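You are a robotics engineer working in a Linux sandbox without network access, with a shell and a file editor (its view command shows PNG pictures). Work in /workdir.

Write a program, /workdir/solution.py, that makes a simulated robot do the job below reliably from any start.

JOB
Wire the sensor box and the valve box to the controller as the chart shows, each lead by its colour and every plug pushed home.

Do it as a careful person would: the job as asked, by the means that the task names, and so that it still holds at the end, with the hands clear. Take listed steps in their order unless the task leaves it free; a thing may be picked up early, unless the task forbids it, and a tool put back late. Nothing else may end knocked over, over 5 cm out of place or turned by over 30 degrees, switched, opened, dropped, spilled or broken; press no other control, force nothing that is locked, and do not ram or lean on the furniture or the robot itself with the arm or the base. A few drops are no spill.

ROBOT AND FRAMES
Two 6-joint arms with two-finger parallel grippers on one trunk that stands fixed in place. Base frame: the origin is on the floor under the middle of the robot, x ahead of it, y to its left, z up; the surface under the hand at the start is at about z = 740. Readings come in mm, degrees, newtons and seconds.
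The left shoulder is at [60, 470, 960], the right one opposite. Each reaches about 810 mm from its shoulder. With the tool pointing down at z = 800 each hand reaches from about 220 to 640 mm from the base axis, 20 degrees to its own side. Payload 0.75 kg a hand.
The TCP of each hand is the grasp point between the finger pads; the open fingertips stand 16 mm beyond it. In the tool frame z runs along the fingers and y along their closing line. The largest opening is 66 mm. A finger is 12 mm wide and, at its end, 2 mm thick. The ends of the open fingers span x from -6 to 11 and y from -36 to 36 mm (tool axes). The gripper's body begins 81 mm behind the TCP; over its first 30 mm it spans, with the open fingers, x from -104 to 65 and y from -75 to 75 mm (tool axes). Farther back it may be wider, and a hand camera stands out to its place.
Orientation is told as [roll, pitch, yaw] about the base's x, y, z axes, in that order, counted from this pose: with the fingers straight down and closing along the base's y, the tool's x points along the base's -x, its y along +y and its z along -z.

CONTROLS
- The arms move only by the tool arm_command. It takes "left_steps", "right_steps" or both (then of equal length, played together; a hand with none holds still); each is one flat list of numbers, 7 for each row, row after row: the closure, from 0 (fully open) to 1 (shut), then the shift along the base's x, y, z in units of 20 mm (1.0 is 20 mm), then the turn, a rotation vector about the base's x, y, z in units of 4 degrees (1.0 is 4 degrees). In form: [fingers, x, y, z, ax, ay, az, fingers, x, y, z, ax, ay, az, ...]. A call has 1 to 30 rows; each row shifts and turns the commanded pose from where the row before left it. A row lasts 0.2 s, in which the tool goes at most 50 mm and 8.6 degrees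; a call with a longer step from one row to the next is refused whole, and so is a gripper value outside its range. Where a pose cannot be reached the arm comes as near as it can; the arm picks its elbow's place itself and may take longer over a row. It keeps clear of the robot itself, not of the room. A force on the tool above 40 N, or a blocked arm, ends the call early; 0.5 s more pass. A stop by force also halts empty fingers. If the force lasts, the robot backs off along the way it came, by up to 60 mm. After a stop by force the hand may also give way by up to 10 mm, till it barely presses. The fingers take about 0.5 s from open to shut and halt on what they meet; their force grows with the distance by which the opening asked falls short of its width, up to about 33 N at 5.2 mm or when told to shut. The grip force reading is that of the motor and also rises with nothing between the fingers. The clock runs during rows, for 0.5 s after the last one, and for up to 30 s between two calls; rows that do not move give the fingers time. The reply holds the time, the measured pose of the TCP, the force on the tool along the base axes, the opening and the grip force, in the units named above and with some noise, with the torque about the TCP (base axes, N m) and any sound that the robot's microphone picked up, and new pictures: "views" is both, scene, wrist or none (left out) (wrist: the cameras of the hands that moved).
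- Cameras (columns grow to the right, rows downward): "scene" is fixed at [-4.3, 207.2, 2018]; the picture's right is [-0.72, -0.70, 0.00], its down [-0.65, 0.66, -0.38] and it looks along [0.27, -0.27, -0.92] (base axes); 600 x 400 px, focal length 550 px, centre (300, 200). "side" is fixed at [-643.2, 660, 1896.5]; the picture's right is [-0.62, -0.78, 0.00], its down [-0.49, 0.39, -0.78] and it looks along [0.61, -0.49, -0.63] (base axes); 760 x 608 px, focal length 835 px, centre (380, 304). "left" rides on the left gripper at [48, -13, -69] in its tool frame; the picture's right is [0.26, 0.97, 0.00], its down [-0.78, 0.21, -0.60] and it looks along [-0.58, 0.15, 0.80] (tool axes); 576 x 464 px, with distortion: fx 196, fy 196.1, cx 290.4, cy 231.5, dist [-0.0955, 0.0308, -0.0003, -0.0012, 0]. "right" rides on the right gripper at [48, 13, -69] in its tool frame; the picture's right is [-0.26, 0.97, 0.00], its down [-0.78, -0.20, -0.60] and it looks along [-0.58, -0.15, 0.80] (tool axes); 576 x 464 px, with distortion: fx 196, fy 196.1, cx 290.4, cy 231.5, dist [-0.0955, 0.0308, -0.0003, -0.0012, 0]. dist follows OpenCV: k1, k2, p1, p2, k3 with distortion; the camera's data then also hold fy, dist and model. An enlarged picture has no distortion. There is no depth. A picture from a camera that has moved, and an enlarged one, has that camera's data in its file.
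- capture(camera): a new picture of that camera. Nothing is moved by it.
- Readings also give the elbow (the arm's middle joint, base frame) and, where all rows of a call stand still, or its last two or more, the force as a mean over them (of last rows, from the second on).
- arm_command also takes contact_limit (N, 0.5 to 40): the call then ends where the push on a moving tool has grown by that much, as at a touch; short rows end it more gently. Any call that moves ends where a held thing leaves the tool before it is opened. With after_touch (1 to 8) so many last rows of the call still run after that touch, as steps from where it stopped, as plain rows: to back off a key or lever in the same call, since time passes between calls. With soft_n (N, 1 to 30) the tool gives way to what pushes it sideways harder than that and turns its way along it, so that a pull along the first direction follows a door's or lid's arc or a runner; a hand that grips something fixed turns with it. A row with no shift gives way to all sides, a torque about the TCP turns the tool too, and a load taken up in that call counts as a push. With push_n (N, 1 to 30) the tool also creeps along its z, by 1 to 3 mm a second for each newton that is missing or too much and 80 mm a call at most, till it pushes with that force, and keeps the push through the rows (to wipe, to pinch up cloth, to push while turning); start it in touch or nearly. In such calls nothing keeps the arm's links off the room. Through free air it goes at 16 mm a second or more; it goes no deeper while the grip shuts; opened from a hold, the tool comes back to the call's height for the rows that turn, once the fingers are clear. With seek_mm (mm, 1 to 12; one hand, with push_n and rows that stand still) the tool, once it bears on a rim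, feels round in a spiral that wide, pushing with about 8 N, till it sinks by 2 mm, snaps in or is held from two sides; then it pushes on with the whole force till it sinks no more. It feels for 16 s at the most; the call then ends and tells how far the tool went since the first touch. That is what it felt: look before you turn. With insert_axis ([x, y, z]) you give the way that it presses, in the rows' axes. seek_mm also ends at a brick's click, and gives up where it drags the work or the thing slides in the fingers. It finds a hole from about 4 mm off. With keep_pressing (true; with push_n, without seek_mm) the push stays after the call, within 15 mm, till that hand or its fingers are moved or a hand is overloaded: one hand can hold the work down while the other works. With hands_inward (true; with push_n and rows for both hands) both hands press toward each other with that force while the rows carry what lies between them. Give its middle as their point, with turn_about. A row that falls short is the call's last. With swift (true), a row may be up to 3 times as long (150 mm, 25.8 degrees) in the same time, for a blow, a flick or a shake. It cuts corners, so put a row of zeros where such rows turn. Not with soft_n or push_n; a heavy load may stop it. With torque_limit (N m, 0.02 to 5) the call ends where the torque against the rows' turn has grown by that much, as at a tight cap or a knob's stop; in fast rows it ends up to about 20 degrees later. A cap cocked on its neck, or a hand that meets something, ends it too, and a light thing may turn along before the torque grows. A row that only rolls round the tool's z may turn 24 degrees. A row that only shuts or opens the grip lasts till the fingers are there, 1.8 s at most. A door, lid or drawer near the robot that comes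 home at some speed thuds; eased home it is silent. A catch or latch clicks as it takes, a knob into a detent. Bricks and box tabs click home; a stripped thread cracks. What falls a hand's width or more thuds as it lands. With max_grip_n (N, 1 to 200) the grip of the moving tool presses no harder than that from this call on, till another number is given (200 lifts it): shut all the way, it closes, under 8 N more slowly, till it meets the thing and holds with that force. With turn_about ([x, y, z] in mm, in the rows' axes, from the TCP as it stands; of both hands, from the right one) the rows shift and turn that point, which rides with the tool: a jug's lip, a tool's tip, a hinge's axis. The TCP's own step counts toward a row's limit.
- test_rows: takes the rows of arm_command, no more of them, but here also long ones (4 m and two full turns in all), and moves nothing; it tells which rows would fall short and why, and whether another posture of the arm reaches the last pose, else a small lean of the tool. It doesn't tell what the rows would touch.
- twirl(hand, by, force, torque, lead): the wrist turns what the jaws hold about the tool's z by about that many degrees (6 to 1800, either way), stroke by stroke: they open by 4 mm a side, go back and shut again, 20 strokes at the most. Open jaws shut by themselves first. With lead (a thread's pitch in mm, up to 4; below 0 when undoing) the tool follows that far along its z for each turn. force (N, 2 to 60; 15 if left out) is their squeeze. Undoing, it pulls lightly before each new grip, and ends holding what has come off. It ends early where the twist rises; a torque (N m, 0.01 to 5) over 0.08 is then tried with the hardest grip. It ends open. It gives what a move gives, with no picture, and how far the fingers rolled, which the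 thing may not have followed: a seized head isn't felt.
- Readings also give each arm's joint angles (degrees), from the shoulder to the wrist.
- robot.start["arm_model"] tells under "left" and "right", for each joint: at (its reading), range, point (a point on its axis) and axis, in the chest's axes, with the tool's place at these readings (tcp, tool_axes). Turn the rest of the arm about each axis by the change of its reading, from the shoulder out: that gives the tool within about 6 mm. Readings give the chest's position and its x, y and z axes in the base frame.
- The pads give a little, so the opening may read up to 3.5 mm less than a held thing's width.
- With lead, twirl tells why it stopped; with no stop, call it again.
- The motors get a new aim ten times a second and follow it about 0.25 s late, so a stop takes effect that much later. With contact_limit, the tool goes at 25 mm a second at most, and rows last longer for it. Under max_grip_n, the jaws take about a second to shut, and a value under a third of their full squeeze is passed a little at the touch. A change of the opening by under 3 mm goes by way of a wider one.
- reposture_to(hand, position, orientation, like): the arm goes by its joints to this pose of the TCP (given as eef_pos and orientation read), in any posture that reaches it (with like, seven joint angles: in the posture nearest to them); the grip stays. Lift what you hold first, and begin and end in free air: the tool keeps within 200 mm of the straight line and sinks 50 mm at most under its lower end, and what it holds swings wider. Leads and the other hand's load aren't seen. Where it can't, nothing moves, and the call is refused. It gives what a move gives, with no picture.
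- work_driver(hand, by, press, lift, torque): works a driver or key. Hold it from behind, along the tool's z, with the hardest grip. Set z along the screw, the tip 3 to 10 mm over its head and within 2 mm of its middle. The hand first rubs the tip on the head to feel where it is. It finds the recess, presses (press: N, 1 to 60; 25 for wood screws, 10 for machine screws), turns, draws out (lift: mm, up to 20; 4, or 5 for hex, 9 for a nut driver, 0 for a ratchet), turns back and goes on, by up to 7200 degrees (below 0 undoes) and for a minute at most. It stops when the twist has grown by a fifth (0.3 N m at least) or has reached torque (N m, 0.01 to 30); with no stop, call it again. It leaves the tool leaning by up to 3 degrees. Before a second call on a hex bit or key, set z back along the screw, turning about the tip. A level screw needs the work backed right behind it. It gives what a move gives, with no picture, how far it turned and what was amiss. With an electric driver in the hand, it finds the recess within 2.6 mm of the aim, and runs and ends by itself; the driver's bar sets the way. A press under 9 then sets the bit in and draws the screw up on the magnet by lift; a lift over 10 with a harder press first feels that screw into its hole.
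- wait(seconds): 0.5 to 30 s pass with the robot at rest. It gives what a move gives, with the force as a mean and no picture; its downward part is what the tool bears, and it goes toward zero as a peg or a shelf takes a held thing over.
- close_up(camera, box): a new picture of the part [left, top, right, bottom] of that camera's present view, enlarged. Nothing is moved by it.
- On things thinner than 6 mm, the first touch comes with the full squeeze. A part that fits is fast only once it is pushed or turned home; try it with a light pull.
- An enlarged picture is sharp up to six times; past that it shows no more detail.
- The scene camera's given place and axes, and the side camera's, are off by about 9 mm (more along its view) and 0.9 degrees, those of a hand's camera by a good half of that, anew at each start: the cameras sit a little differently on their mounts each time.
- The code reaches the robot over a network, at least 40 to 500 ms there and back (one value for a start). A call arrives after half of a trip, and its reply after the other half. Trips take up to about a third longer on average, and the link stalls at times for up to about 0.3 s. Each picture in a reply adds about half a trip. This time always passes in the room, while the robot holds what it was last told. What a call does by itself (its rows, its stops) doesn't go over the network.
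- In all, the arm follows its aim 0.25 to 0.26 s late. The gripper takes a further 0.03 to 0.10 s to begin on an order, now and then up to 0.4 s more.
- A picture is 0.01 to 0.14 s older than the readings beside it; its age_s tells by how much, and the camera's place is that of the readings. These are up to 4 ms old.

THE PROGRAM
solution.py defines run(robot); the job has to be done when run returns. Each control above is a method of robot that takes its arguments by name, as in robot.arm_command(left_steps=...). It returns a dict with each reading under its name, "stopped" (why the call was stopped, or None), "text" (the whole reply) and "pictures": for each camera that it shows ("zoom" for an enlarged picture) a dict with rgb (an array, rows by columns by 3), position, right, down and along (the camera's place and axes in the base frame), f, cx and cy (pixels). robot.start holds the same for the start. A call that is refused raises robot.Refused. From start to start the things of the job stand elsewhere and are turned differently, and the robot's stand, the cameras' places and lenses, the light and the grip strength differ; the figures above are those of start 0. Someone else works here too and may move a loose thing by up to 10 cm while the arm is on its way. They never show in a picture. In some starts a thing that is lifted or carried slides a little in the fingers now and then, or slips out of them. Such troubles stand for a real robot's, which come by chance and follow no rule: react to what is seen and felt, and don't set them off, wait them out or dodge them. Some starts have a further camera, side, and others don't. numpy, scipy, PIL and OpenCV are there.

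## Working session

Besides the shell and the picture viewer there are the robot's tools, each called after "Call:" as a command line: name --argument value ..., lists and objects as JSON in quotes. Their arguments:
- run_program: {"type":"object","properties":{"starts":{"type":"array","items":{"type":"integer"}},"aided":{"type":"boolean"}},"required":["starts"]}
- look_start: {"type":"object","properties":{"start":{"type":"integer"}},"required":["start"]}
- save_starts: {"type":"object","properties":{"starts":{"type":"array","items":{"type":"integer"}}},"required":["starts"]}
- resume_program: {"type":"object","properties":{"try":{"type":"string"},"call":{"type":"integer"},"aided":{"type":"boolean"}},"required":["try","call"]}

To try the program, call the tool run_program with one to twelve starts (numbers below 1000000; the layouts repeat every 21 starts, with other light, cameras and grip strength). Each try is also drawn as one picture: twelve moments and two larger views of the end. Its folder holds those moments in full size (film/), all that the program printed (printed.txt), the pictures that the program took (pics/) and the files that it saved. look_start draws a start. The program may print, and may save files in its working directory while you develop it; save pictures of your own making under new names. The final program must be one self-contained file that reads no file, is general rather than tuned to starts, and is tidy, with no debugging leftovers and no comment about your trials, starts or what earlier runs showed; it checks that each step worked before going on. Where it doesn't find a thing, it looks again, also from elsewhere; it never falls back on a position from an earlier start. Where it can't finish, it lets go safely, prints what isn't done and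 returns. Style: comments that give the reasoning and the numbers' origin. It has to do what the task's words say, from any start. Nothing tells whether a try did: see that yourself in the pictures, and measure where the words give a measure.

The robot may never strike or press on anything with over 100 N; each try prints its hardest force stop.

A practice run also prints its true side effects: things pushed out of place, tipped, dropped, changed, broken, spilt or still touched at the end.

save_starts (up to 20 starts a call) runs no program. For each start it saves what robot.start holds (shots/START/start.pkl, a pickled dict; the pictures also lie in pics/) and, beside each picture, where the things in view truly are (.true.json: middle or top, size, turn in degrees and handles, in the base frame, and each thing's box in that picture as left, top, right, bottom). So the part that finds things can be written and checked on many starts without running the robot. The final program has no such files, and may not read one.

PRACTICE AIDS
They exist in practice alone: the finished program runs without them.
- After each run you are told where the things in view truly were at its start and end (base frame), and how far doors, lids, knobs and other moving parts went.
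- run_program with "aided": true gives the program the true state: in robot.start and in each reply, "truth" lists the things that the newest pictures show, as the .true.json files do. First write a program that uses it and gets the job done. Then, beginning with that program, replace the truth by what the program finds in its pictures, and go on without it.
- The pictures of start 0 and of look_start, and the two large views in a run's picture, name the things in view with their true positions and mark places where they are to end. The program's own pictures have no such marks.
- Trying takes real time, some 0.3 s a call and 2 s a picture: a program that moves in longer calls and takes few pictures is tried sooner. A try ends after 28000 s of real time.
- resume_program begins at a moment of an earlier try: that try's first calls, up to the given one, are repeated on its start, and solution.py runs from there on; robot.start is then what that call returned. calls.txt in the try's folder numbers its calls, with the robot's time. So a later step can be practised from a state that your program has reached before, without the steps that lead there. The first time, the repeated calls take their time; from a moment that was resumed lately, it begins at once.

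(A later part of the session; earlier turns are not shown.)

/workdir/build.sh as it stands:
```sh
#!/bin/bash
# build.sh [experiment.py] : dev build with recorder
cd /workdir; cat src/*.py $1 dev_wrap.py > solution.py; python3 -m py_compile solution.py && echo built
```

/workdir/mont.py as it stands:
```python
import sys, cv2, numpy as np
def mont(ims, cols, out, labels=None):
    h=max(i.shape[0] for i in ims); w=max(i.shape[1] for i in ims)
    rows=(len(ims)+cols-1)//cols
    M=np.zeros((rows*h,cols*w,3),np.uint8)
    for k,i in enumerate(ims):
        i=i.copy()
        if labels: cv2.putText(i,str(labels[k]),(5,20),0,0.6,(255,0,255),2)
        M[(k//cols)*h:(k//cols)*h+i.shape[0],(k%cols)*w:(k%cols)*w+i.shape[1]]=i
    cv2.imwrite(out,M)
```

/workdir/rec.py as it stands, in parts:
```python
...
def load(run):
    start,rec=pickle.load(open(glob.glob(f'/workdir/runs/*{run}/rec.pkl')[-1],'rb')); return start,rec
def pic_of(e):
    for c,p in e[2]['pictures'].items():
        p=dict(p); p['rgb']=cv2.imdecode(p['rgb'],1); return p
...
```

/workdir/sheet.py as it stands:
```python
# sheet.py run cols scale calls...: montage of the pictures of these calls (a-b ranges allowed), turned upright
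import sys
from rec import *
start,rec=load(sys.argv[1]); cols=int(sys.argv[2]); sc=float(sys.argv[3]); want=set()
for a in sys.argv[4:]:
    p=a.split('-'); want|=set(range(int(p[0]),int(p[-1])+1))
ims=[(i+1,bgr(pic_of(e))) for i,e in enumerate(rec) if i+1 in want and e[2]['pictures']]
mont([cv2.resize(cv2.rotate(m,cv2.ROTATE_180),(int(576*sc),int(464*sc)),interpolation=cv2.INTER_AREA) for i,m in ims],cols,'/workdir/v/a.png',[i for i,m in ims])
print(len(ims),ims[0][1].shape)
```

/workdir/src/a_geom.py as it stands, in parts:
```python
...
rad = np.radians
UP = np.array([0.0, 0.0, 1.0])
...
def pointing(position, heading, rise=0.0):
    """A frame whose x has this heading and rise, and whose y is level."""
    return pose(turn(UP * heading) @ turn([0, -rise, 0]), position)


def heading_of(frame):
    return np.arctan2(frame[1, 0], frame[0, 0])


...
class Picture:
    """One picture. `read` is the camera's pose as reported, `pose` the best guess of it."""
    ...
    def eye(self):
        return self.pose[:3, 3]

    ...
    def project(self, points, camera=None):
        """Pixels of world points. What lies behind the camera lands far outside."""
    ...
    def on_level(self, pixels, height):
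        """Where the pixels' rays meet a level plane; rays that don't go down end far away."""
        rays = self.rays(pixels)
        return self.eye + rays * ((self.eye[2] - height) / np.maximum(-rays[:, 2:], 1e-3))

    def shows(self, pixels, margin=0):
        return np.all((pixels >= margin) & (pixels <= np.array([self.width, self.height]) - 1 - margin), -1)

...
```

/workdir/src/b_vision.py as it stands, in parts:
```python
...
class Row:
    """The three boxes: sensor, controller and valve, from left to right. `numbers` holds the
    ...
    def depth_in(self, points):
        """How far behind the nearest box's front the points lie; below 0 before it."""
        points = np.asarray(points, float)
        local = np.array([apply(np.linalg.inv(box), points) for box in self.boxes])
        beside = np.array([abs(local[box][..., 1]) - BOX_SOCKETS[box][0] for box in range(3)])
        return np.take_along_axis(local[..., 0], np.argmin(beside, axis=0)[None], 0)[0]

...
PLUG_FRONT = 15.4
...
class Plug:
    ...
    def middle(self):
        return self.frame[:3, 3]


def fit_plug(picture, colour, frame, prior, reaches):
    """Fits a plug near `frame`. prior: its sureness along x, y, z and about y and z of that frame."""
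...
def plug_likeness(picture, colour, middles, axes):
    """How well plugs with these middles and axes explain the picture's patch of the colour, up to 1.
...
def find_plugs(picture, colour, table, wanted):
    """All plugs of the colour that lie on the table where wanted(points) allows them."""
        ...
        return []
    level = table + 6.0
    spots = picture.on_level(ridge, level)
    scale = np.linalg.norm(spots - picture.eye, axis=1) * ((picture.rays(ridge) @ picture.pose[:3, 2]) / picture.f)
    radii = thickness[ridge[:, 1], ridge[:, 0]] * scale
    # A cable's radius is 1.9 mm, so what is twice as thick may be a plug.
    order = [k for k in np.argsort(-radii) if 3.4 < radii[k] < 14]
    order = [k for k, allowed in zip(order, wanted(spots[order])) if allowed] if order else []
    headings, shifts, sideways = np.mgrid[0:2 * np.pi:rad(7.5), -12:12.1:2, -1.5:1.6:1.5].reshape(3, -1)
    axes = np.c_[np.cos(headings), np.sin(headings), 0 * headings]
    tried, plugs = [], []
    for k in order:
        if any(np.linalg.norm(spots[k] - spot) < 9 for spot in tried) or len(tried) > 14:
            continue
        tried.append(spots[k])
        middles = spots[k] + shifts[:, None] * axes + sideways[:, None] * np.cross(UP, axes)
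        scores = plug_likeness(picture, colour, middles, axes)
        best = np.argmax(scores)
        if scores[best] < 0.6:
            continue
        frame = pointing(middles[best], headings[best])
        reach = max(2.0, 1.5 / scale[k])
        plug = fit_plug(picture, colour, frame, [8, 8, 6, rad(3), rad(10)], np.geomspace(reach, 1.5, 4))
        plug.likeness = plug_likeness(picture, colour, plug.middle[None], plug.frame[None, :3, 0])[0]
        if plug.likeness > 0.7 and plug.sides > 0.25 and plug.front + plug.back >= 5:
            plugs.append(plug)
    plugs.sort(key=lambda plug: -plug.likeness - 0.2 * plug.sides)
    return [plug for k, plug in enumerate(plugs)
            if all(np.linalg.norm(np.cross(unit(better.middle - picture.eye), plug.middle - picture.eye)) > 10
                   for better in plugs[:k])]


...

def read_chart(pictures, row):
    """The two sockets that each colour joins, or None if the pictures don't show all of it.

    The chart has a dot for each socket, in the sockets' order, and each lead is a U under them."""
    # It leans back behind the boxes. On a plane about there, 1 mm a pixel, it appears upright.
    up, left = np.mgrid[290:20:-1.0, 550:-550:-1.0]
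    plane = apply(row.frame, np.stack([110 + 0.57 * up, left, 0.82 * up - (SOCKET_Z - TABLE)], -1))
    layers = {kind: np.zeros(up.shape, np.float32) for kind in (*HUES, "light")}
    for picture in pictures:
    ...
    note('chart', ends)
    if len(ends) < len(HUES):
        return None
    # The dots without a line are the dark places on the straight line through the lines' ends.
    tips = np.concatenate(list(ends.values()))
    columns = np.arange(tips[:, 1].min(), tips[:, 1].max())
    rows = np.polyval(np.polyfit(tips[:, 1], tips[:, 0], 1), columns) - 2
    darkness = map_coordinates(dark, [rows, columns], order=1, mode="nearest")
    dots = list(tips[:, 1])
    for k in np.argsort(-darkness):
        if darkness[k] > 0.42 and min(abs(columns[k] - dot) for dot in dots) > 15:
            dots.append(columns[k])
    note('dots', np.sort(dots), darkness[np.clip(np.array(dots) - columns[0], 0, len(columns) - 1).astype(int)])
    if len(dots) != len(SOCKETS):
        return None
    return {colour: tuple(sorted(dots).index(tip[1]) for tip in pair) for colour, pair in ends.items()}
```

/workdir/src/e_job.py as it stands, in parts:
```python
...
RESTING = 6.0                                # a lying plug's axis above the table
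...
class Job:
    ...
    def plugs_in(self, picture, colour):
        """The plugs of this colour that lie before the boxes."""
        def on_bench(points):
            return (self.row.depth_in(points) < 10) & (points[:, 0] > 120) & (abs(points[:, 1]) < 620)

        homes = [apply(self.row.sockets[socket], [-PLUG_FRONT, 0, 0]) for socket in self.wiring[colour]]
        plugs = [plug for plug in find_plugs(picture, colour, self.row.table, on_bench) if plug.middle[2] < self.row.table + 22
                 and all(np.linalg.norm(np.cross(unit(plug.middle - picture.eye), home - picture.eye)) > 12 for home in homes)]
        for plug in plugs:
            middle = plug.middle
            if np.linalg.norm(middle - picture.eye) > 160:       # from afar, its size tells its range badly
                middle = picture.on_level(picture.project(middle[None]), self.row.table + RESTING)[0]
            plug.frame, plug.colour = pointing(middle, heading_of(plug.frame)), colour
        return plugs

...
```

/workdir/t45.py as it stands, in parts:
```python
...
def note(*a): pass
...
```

View /workdir/v/a.png

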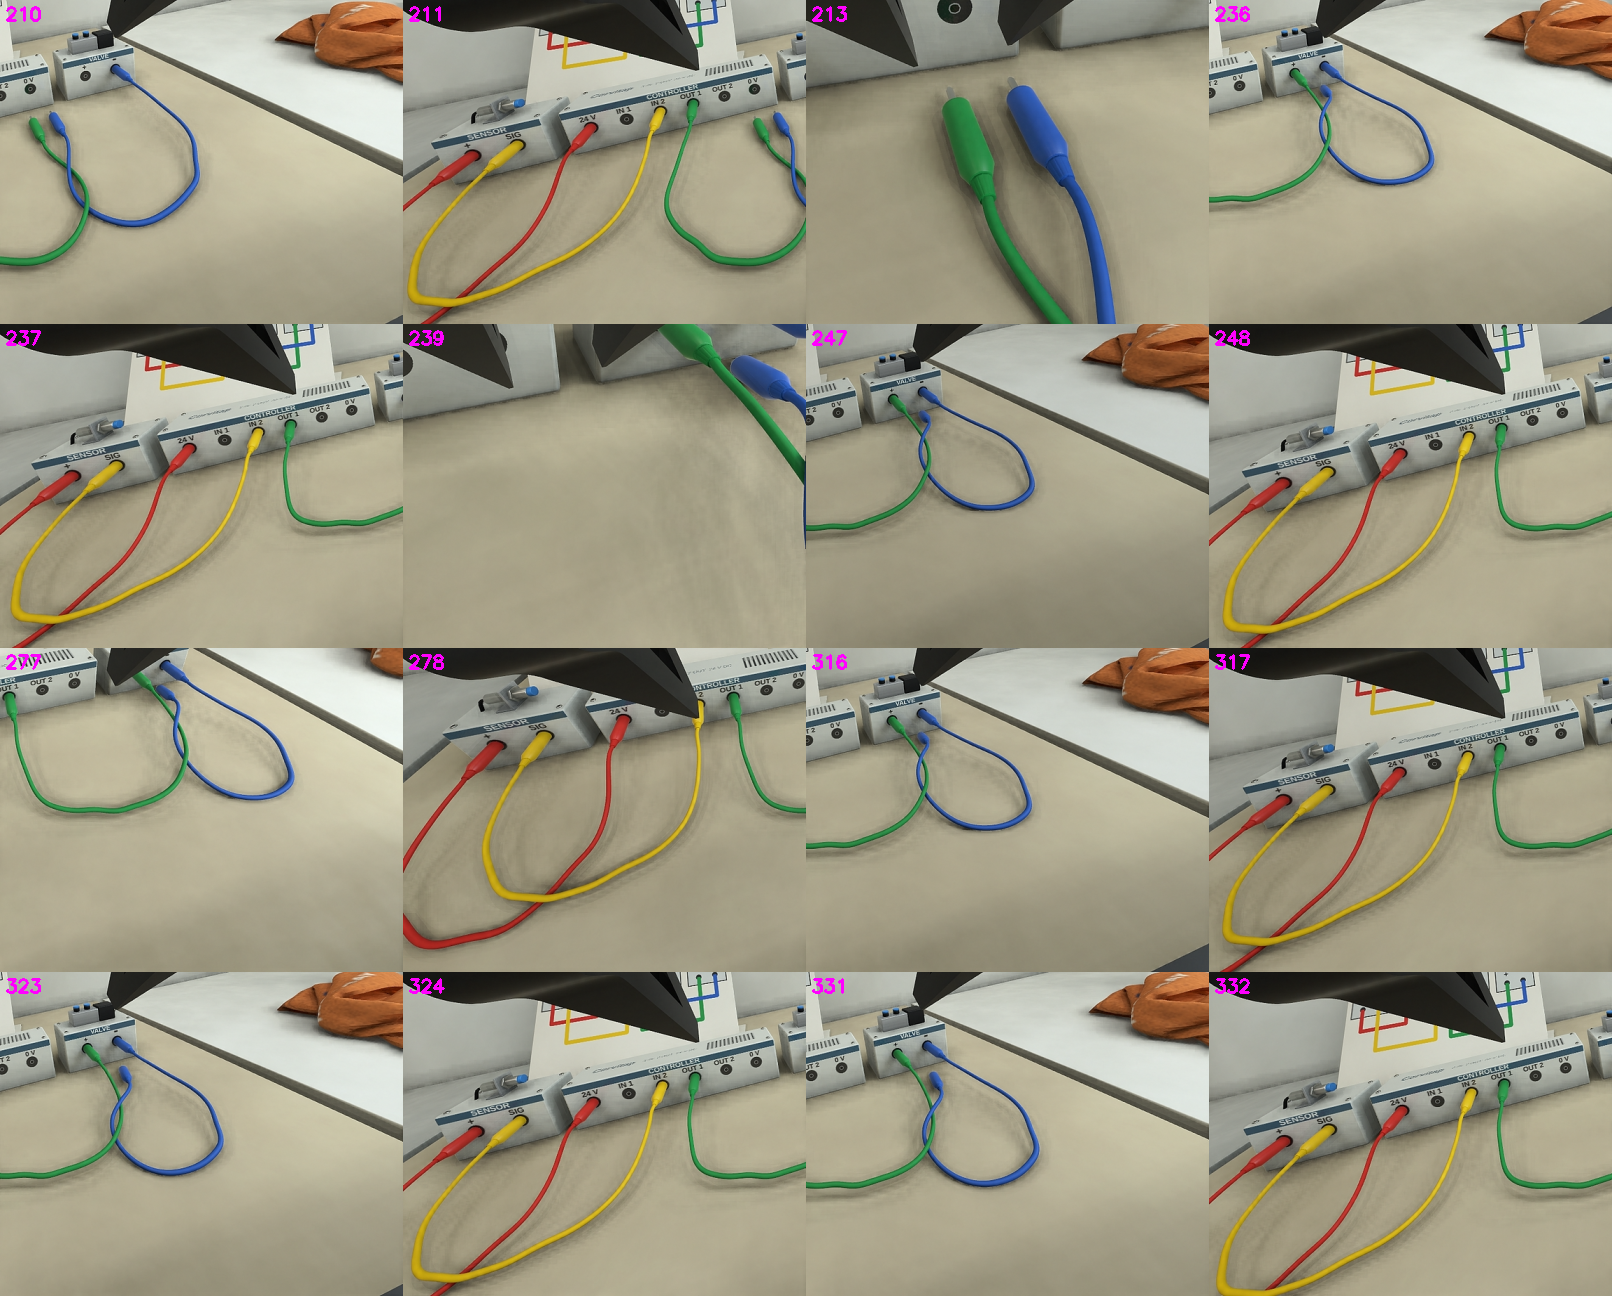

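View /workdir/runs/019_start18/film.png

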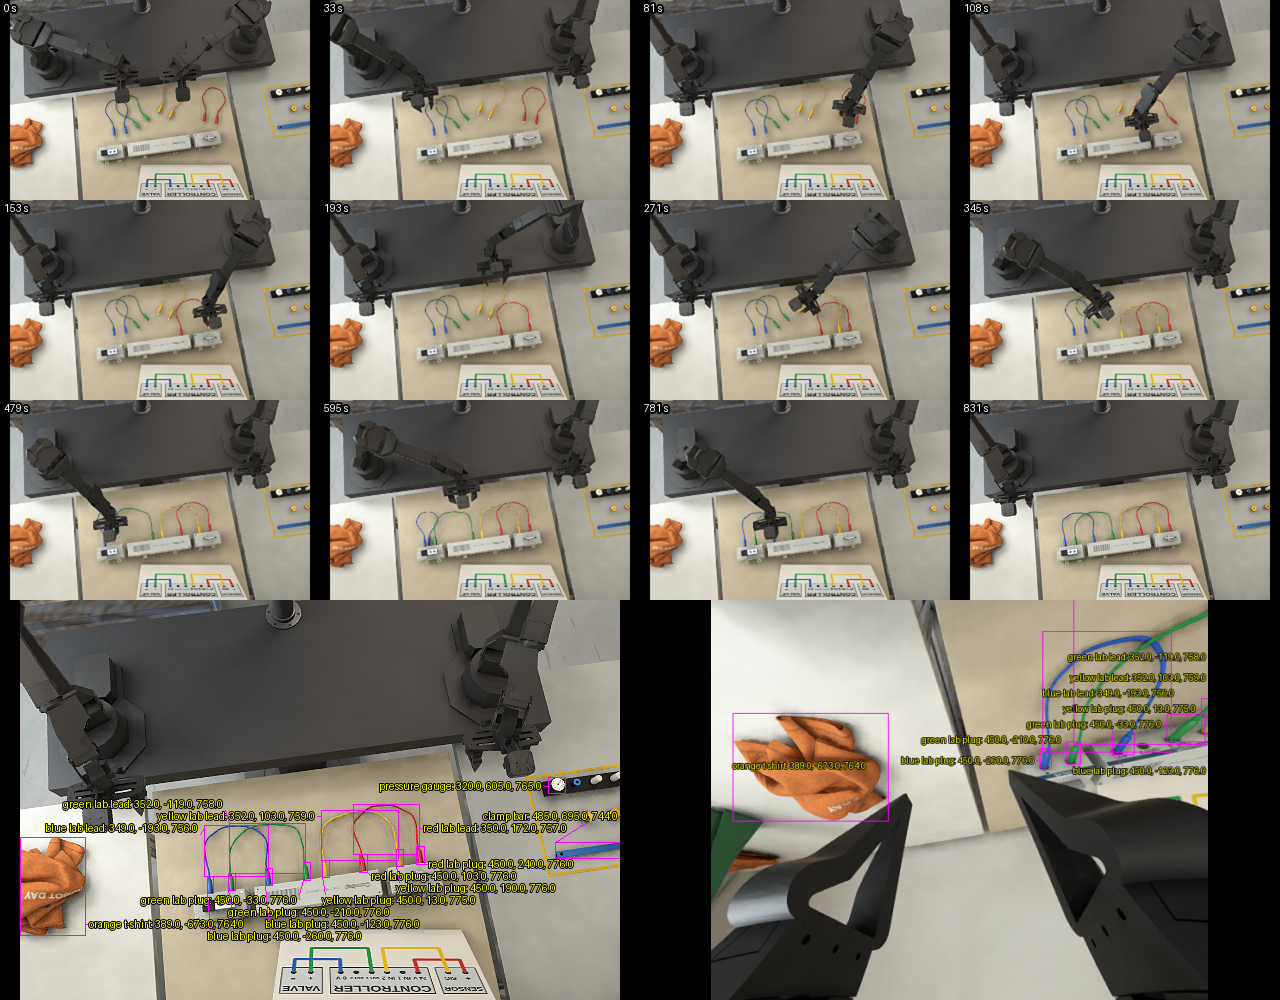

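```bash
cd /workdir; cat src_all.py rec.py
cat > t50.py <<'E'
import sys,pickle
from src_all import *
from rec import load,pic_of
import rec as R
run='019_start18'
start,rec=load(run); poses,num=pickle.load(open(f'runs/{run}/poses.pkl','rb')); row=Row(num)
def P(i):
    d=dict(pic_of(rec[i-1])); d['rgb']=cv2.imdecode(d['rgb'],1) if d['rgb'].ndim<3 else d['rgb']; p=Picture(d); p.pose=poses[i]; return p
truth=pointing([437+3,-245+1,751-4],rad(-21),rad(-19))
for i in (236,247,250,266,277,280,283,299,310,313,316):
    if i not in poses: continue
    p=P(i)
    px=p.project(truth[:3,3][None])
    if not p.shows(px).all(): print(i,'out'); continue
    f=fit_plug(p,'blue',truth,[8,8,6,rad(10),rad(10)],np.geomspace(5,1.5,4))
    print(i,'true fit',f.middle.round(1),np.degrees([heading_of(f.frame),np.arcsin(f.frame[2,0])]).round(),f.edges,round(f.sides,2),f.front,f.back,plug_likeness(p,'blue',f.middle[None],f.frame[None,:3,0]).round(2))
    print('   ',[(q.middle.round(),round(np.degrees(heading_of(q.frame))),round(q.likeness,2),q.edges) for q in find_plugs(p,'blue',row.table,lambda x:row.depth_in(x)<10)])
E
python3 t50.py
```

```text
import glob
for f in sorted(glob.glob('/workdir/src/*.py')): exec(compile(open(f).read(),f,'exec'))
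np.set_printoptions(precision=2,suppress=True,linewidth=200)
def note(*a): print(*a)
def truly(*a): return ''
import pickle, cv2, numpy as np, glob
from mont import mont
def load(run):
    start,rec=pickle.load(open(glob.glob(f'/workdir/runs/*{run}/rec.pkl')[-1],'rb')); return start,rec
def pic_of(e):
    for c,p in e[2]['pictures'].items():
        p=dict(p); p['rgb']=cv2.imdecode(p['rgb'],1); return p
def bgr(p): return np.ascontiguousarray(p['rgb'][...,::-1])
236 true fit [ 433.5 -245.   748. ] [-19. -21.] 77 1.0 17 12 [0.72]
    []
247 true fit [ 435.1 -245.9  746.5] [-18. -20.] 81 1.0 17 16 [0.74]
    []
250 true fit [ 434.  -245.1  747.4] [-19. -21.] 77 1.0 17 12 [0.71]
    []
266 out
277 true fit [ 430.1 -241.6  751.2] [-11. -16.] 52 0.42 0 24 [0.94]
    [(array([ 453., -269.,  765.]), 5, np.float32(1.0), 86), (array([ 436., -243.,  750.]), 5, np.float32(0.79), 45)]
280 true fit [ 432.  -244.4  748.5] [-19. -21.] 77 1.0 17 12 [0.71]
    []
283 true fit [ 432.5 -244.6  748.3] [-19. -21.] 78 1.0 17 13 [0.67]
    []
299 out
310 true fit [ 427.8 -239.4  753.2] [-12. -16.] 71 0.92 0 27 [0.94]
    [(array([ 453., -270.,  765.]), 5, np.float32(1.0), 87), (array([ 434., -241.,  751.]), 5, np.float32(0.79), 47)]
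313 true fit [ 431.8 -244.3  749.1] [-19. -21.] 78 1.0 17 13 [0.72]
    []
316 true fit [ 431.8 -244.1  748.9] [-19. -21.] 77 1.0 17 12 [0.66]
    [(array([ 434., -247.,  745.]), -15, np.float32(0.76), 51)]
```

```bash
cd /workdir; cp -r src src_019; python3 - <<'E'
s=open('src/b_vision.py').read()
s=s.replace('''    headings, shifts, sideways = np.mgrid[0:2 * np.pi:rad(7.5), -12:12.1:2, -1.5:1.6:1.5].reshape(3, -1)
    axes = np.c_[np.cos(headings), np.sin(headings), 0 * headings]
''','''    # A plug lies flat, or nose down if its tail rests on a cable.
    headings, shifts, sideways, dips = np.mgrid[0:2 * np.pi:rad(7.5), -12:12.1:2, -1.5:1.6:1.5, 0:rad(17):rad(16)].reshape(4, -1)
    axes = np.c_[np.cos(headings), np.sin(headings), -np.tan(dips)] * np.cos(dips)[:, None]
''')
old=s[s.index("        middles = spots[k] + shifts[:, None] * axes"):s.index("    plugs.sort(key=lambda plug: -plug.likeness")]
new='''        spot = picture.eye + np.outer(1 - PLUG_FRONT * np.sin(dips) / (picture.eye[2] - level), spots[k] - picture.eye)
        middles = spot + shifts[:, None] * axes + sideways[:, None] * np.cross(UP, axes)
        scores = plug_likeness(picture, colour, middles, axes)
        for best in (np.argmax(np.where(dips == dip, scores, 0)) for dip in np.unique(dips)):
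            if scores[best] > 0.6:
                plug = fit_plug(picture, colour, pointing(middles[best], headings[best], -dips[best]),
                                [8, 8, 6, rad(3) + dips[best] / 4, rad(10)], np.geomspace(max(2.0, 1.5 / scale[k]), 1.5, 4))
                plug.likeness = plug_likeness(picture, colour, plug.middle[None], plug.frame[None, :3, 0])[0]
                # Seen from behind, its patch says little, but then most of its 88 edge points are found.
                if plug.edges >= 65 or not dips[best] and plug.likeness > 0.7 and plug.sides > 0.25 and plug.front + plug.back >= 5:
                    plugs.append(plug)
                    if plug.edges >= 75:
                        break
'''
s=s.replace(old,new)
s=s.replace("    plugs.sort(key=lambda plug: -plug.likeness - 0.2 * plug.sides)\n","    plugs.sort(key=lambda plug: -plug.likeness - plug.edges / 100)\n")
open('src/b_vision.py','w').write(s)
s=open('src/e_job.py').read()
old=s[s.index("            middle = plug.middle\n            if np.linalg.norm(middle - picture.eye) > 160"):s.index("            plug.frame, plug.colour = pointing(middle")]
new='''            middle = plug.middle
            if np.linalg.norm(middle - picture.eye) > 160:       # from afar, its size tells its range badly
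                level = self.row.table + RESTING + PLUG_FRONT * max(-plug.frame[2, 0], 0)
                middle = picture.on_level(picture.project(middle[None]), level)[0]
'''
s=s.replace(old,new)
open('src/e_job.py','w').write(s)
E
python3 t50.py; sed -n '/def plugs_in/,/return plugs/p' src/e_job.py; grep -n "plug.frame @\|plug.middle\[2\]" src/e_job.py | head -30
```

```text
236 true fit [ 433.5 -245.   748. ] [-19. -21.] 77 1.0 17 12 [0.72]
    [(array([ 434., -245.,  747.]), -19, np.float32(0.72), 79)]
247 true fit [ 435.1 -245.9  746.5] [-18. -20.] 81 1.0 17 16 [0.74]
    [(array([ 435., -246.,  746.]), -18, np.float32(0.74), 81)]
250 true fit [ 434.  -245.1  747.4] [-19. -21.] 77 1.0 17 12 [0.71]
    [(array([ 434., -245.,  747.]), -19, np.float32(0.71), 77)]
266 out
277 true fit [ 430.1 -241.6  751.2] [-11. -16.] 52 0.42 0 24 [0.94]
    [(array([ 453., -269.,  765.]), 5, np.float32(1.0), 86), (array([ 424., -238.,  755.]), -20, np.float32(0.97), 82)]
280 true fit [ 432.  -244.4  748.5] [-19. -21.] 77 1.0 17 12 [0.71]
    [(array([ 432., -244.,  749.]), -19, np.float32(0.71), 77)]
283 true fit [ 432.5 -244.6  748.3] [-19. -21.] 78 1.0 17 13 [0.67]
    [(array([ 433., -245.,  748.]), -19, np.float32(0.67), 78)]
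299 out
310 true fit [ 427.8 -239.4  753.2] [-12. -16.] 71 0.92 0 27 [0.94]
    [(array([ 453., -270.,  765.]), 5, np.float32(1.0), 87), (array([ 423., -237.,  755.]), -20, np.float32(0.98), 82)]
313 true fit [ 431.8 -244.3  749.1] [-19. -21.] 78 1.0 17 13 [0.72]
    [(array([ 432., -245.,  749.]), -19, np.float32(0.72), 78)]
316 true fit [ 431.8 -244.1  748.9] [-19. -21.] 77 1.0 17 12 [0.66]
    [(array([ 432., -244.,  749.]), -18, np.float32(0.67), 80)]
    def plugs_in(self, picture, colour):
        """The plugs of this colour that lie before the boxes."""
        def on_bench(points):
            return (self.row.depth_in(points) < 10) & (points[:, 0] > 120) & (abs(points[:, 1]) < 620)

        homes = [apply(self.row.sockets[socket], [-PLUG_FRONT, 0, 0]) for socket in self.wiring[colour]]
        plugs = [plug for plug in find_plugs(picture, colour, self.row.table, on_bench) if plug.middle[2] < self.row.table + 22
                 and all(np.linalg.norm(np.cross(unit(plug.middle - picture.eye), home - picture.eye)) > 12 for home in homes)]
        for plug in plugs:
            middle = plug.middle
            if np.linalg.norm(middle - picture.eye) > 160:       # from afar, its size tells its range badly
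                level = self.row.table + RESTING + PLUG_FRONT * max(-plug.frame[2, 0], 0)
                middle = picture.on_level(picture.project(middle[None]), level)[0]
            plug.frame, plug.colour = pointing(middle, heading_of(plug.frame)), colour
        return plugs
134:                    cost += self.pick_cost(arm, plug.frame @ hold)
234:                tool = plug.frame @ shifted(hold, [ahead, aside, 0])
260:        plugs = [plug for plug in find_plugs(picture, colour, self.row.table, on_bench) if plug.middle[2] < self.row.table + 22
298:            tool = plug.frame @ shifted(hold, [0, aside, HOVER])
349:            return plug.frame @ shifted(hold, [ahead, aside, height])
514:                cost = self.pick_cost(arm, plug.frame @ hold)
516:                    cost += self.free_place(arm, plug, hold, socket, arm.posture(plug.frame @ hold))[0]
```

```bash
cd /workdir; cat > t51.py <<'E'
import sys,pickle,glob,re,time
import numpy as np
from rec import load,pic_of
def env(d):
    g={}
    for f in sorted(glob.glob(f'/workdir/{d}/*.py')): exec(compile(open(f).read(),f,'exec'),g)
    g['note']=lambda *a:None
    return g
E=[env('src_019'),env('src')]
tot=np.zeros((2,5))
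for d in sys.argv[1:]:
    run=d.split('/')[-1]
    start,rec=load(run); poses,num=pickle.load(open(f'runs/{run}/poses.pkl','rb'))
    L=open(f'runs/{run}/log.txt').read().splitlines()
    calls=set()
    for l in L:
        m=re.match(r'\[(\d+)\] (over|hover)',l)
        if m: calls|={int(m[1])}|({int(m[1])-1} if m[2]=='over' else set())
    for i in sorted(calls)[::2]:
        if i not in poses: continue
        T=[t for t in rec[i-1][2].get('truth',[]) if t['name'].endswith('lab plug')]
        res=[]
        for k,g in enumerate(E):
            p=g['Picture'](pic_of(rec[i-1])); p.pose=poses[i]
            job=g['Job'].__new__(g['Job']); job.row=g['Row'](num); job.wiring={'red':(0,2),'yellow':(1,4),'green':(5,8),'blue':(7,9)}
            t0=time.time(); out=[]
            for c in job.wiring:
                for q in job.plugs_in(p,c):
                    ds=[(np.linalg.norm(q.middle[:2]-np.array(t['centre'][:2])),t) for t in T if t['name'].startswith(c) and t['centre'][2]<768]
                    dd,t=min(ds,key=lambda x:x[0]) if ds else (999,None)
                    dh=t and abs((np.degrees(g['heading_of'](q.frame))-t['yaw']-90+90)%180-90)
                    ok=dd<25 and dh<15
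                    tot[k,0 if ok else 1]+=1
                    if ok: tot[k,2]+=dh**2
                    else: print(run,i,'old new'.split()[k],'FALSE',c,q.middle.round(),round(np.degrees(g['heading_of'](q.frame))),q.edges,round(float(q.likeness),2),round(dd),dh and round(dh))
            tot[k,3]+=time.time()-t0
print('found',tot[:,0],'false',tot[:,1],'heading rms',np.sqrt(tot[:,2]/tot[:,0]),'time',tot[:,3])
E
(python3 t51.py runs/019_start1[0-6] > v/o1.txt &  python3 t51.py runs/019_start1[7-9] runs/019_start20 runs/019_start6 runs/017* > v/o2.txt; wait); cat v/o1.txt v/o2.txt
```

```text
019_start16 35 new FALSE blue [ 385. -213.  751.] -24 68 0.83 9 25
019_start16 89 new FALSE blue [ 384. -214.  750.] -16 72 0.85 8 17
found [152. 150.] false [0. 2.] heading rms [1.42069457 1.50096053] time [16.49659848 27.03636742]
019_start18 277 old FALSE blue [ 444. -251.  742.] 5 45 0.79 9 26
019_start18 287 old FALSE green [ 482. -264.  742.] -159 34 0.71 999 None
019_start18 287 new FALSE green [ 482. -264.  742.] -159 34 0.71 999 None
019_start18 310 old FALSE blue [ 444. -250.  742.] 5 47 0.79 9 26
found [240. 249.] false [3. 1.] heading rms [1.86724315 2.14883279] time [27.61599255 44.37792826]
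```

```bash
cd /workdir; cat > t52.py <<'E'
import sys,pickle
from src_all import *
from rec import load,pic_of
run=sys.argv[1]
start,rec=load(run); poses,num=pickle.load(open(f'runs/{run}/poses.pkl','rb')); row=Row(num)
_f=fit_plug
def fit_plug(p,c,*a):
    f=_f(p,c,*a); print('  fit',f.middle.round(1),np.degrees([heading_of(f.frame),np.arcsin(f.frame[2,0])]).round(),f.edges,round(f.sides,2),f.front,f.back,plug_likeness(p,c,f.middle[None],f.frame[None,:3,0]).round(2)); return f
for i in map(int,sys.argv[3:]):
    p=Picture(pic_of(rec[i-1])); p.pose=poses[i]; print(i,[(t['centre'],t['yaw']+90,t['tilt']-90) for t in rec[i-1][2]['truth'] if t['name']==sys.argv[2]+' lab plug'],p.eye)
    find_plugs(p,sys.argv[2],row.table,lambda x:row.depth_in(x)<10)
E
python3 t52.py 019_start16 blue 35 89; python3 sheet.py 019_start16 2 1 35 89
```

```text
35 [([383.0, -222.0, 746.0], 1.0, 0), ([384.0, -282.0, 746.0], 2.0, 0)] [171.5   90.09 944.55]
89 [([383.0, -222.0, 746.0], 1.0, 0), ([384.0, -282.0, 746.0], 2.0, 0)] [173.74  86.37 954.52]
2 (461, 576, 3)
```

View /workdir/v/a.png

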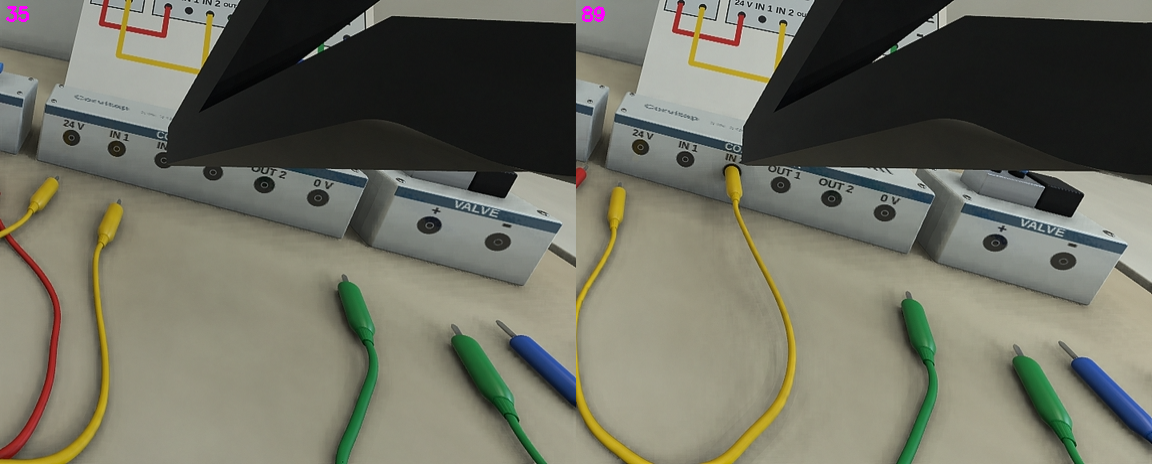

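```bash
cd /workdir; python3 - <<'E'
s=open('src/b_vision.py').read()
old=s[s.index("                # Seen from behind, its patch says little"):s.index("    plugs.sort(key=lambda plug: -plug.likeness")]
new='''                # Most of its 88 edge points prove a plug. One that is partly hidden must lie flat.
                whole = plug.edges >= 65 and plug.back >= 10
                if whole or not dips[best] and plug.likeness > 0.7 and plug.sides > 0.25 and plug.front + plug.back >= 5:
                    plugs.append(plug)
                if whole:
                    break
'''
s=s.replace(old,new)
open('src/b_vision.py','w').write(s)
E
python3 t50.py | grep -v true; (python3 t51.py runs/019_start1[0-6] runs/018_start[0-2] > v/o1.txt &  python3 t51.py runs/019_start1[7-9] runs/019_start20 runs/019_start6 runs/017* > v/o2.txt; wait); cat v/o1.txt v/o2.txt
```

```text
    [(array([ 434., -245.,  747.]), -19, np.float32(0.72), 79)]
    [(array([ 435., -246.,  746.]), -18, np.float32(0.74), 81)]
    [(array([ 434., -245.,  747.]), -19, np.float32(0.71), 77)]
266 out
    [(array([ 453., -269.,  765.]), 5, np.float32(1.0), 86), (array([ 424., -238.,  755.]), -20, np.float32(0.97), 82)]
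    [(array([ 432., -244.,  749.]), -19, np.float32(0.71), 77)]
    [(array([ 433., -245.,  748.]), -19, np.float32(0.67), 78)]
299 out
    [(array([ 453., -270.,  765.]), 5, np.float32(1.0), 87), (array([ 423., -237.,  755.]), -20, np.float32(0.98), 82)]
    [(array([ 432., -245.,  749.]), -19, np.float32(0.72), 78)]
    [(array([ 432., -244.,  749.]), -18, np.float32(0.67), 80)]
found [231. 231.] false [0. 0.] heading rms [1.44697376 1.44621958] time [26.04918551 41.06819844]
019_start18 277 old FALSE blue [ 444. -251.  742.] 5 45 0.79 9 26
019_start18 287 old FALSE green [ 482. -264.  742.] -159 34 0.71 999 None
019_start18 287 new FALSE green [ 482. -264.  742.] -159 34 0.71 999 None
019_start18 310 old FALSE blue [ 444. -250.  742.] 5 47 0.79 9 26
found [240. 249.] false [3. 1.] heading rms [1.86724315 1.85906738] time [27.94835496 43.9036293 ]
```

```bash
cd /workdir; cat > t53.py <<'E'
import sys,pickle,glob,re
import numpy as np
from rec import load,pic_of
g={}
for f in sorted(glob.glob('/workdir/src/*.py')): exec(compile(open(f).read().replace("darkness[k] > 0.42","darkness[k] > 0.12"),f,'exec'),g)
out=[]
g['note']=lambda *a:out.append(a)
for d in sys.argv[1:]:
    run=d.split('/')[-1]
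    start,rec=load(run); poses,num=pickle.load(open(f'runs/{run}/poses.pkl','rb'))
    for l in open(f'runs/{run}/log.txt'):
        m=re.match(r'\[(\d+)\] chart',l)
        if m:
            i=int(m[1]); ps=[]
            for k in (i-1,i):
                p=g['Picture'](pic_of(rec[k-1])); p.pose=poses[k]; ps.append(p)
            out.clear(); g['read_chart'](ps,g['Row'](num))
            print(run,i,[np.round(a[2][8:12],2) for a in out if a[0]=='dots'],[round(float(a[2][:8].min()),2) for a in out if a[0]=='dots'])
E
python3 t53.py runs/019* runs/018_start[0-5] runs/018_start9 runs/017*
```

```text
019_start10 31 [array([0.71, 0.71, 0.2 , 0.19], dtype=float32)] [0.42]
019_start11 29 [array([0.68, 0.68, 0.17, 0.17], dtype=float32)] [0.39]
019_start12 29 [array([0.68, 0.68, 0.18, 0.17], dtype=float32)] [0.42]
019_start14 29 [array([0.73, 0.72, 0.25, 0.23], dtype=float32)] [0.47]
019_start15 29 [array([0.73, 0.72, 0.26, 0.25], dtype=float32)] [0.47]
019_start16 29 [array([0.74, 0.73, 0.32, 0.32], dtype=float32)] [0.5]
019_start17 29 [array([0.7 , 0.68, 0.2 , 0.19], dtype=float32)] [0.41]
019_start18 29 [array([0.73, 0.72, 0.31, 0.3 ], dtype=float32)] [0.49]
019_start19 29 [array([0.69, 0.69, 0.18, 0.16], dtype=float32)] [0.43]
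019_start20 31 [array([0.73, 0.73, 0.29, 0.27], dtype=float32)] [0.48]
019_start6 29 [array([0.67, 0.66, 0.19, 0.17], dtype=float32)] [0.4]
018_start0 29 [array([0.73, 0.72, 0.29, 0.27], dtype=float32)] [0.49]
018_start1 31 [array([0.71, 0.71, 0.25, 0.23], dtype=float32)] [0.47]
018_start2 29 [array([0.63, 0.61, 0.14, 0.13], dtype=float32)] [0.33]
018_start4 29 [array([0.73, 0.73, 0.26, 0.25], dtype=float32)] [0.48]
018_start5 29 [array([0.68, 0.66, 0.17, 0.17], dtype=float32)] [0.4]
018_start9 29 [array([0.68, 0.65, 0.17, 0.17], dtype=float32)] [0.37]
017_start13 31 [array([0.7 , 0.7 , 0.21, 0.21], dtype=float32)] [0.45]
017_start3 29 [array([0.68, 0.68, 0.19, 0.18], dtype=float32)] [0.43]
017_start7 29 [array([0.68, 0.66, 0.16, 0.15], dtype=float32)] [0.35]
017_start8 29 [array([0.65, 0.64, 0.17, 0.14], dtype=float32)] [0.39]
```

```bash
cd /workdir; python3 - <<'E'
s=open('src/b_vision.py').read()
old=s[s.index("    dots = list(tips[:, 1])\n"):s.index("    note('dots'")]
new='''    dots = list(tips[:, 1])
    darkness[abs(columns[:, None] - dots).min(axis=1) <= 15] = 0
    for k in np.argsort(-darkness):
        # A dot is at least twice as dark as the thin frames that the line also crosses.
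        if darkness[k] > max(0.3, 0.65 * darkness.max()) and min(abs(columns[k] - dot) for dot in dots) > 15:
            dots.append(columns[k])
'''
s=s.replace(old,new)
open('src/b_vision.py','w').write(s)
s=open('src/e_job.py').read()
s=s.replace('''            plug.frame, plug.colour = pointing(middle, heading_of(plug.frame)), colour
        return plugs
''','''            plug.frame, plug.colour = pointing(middle, heading_of(plug.frame)), colour
        return [plug for plug in plugs if on_bench(plug.middle[None])[0]]
''')
open('src/e_job.py','w').write(s)
E
sed -i 's/.replace("darkness\[k\] > 0.42","darkness\[k\] > 0.12")//' t53.py; python3 t53.py runs/019* runs/018_start[0-5] runs/017* | cut -c1-70 | awk '{print $3,$4,$5,$6}' | sort | uniq -c | wc -l;  python3 t53.py runs/019* runs/018_start[0-5] runs/017* | grep -c -E "array\(\[[0-9. ]+, [0-9. ]+\], d"; ./build.sh
```

```text
12
20
built
```

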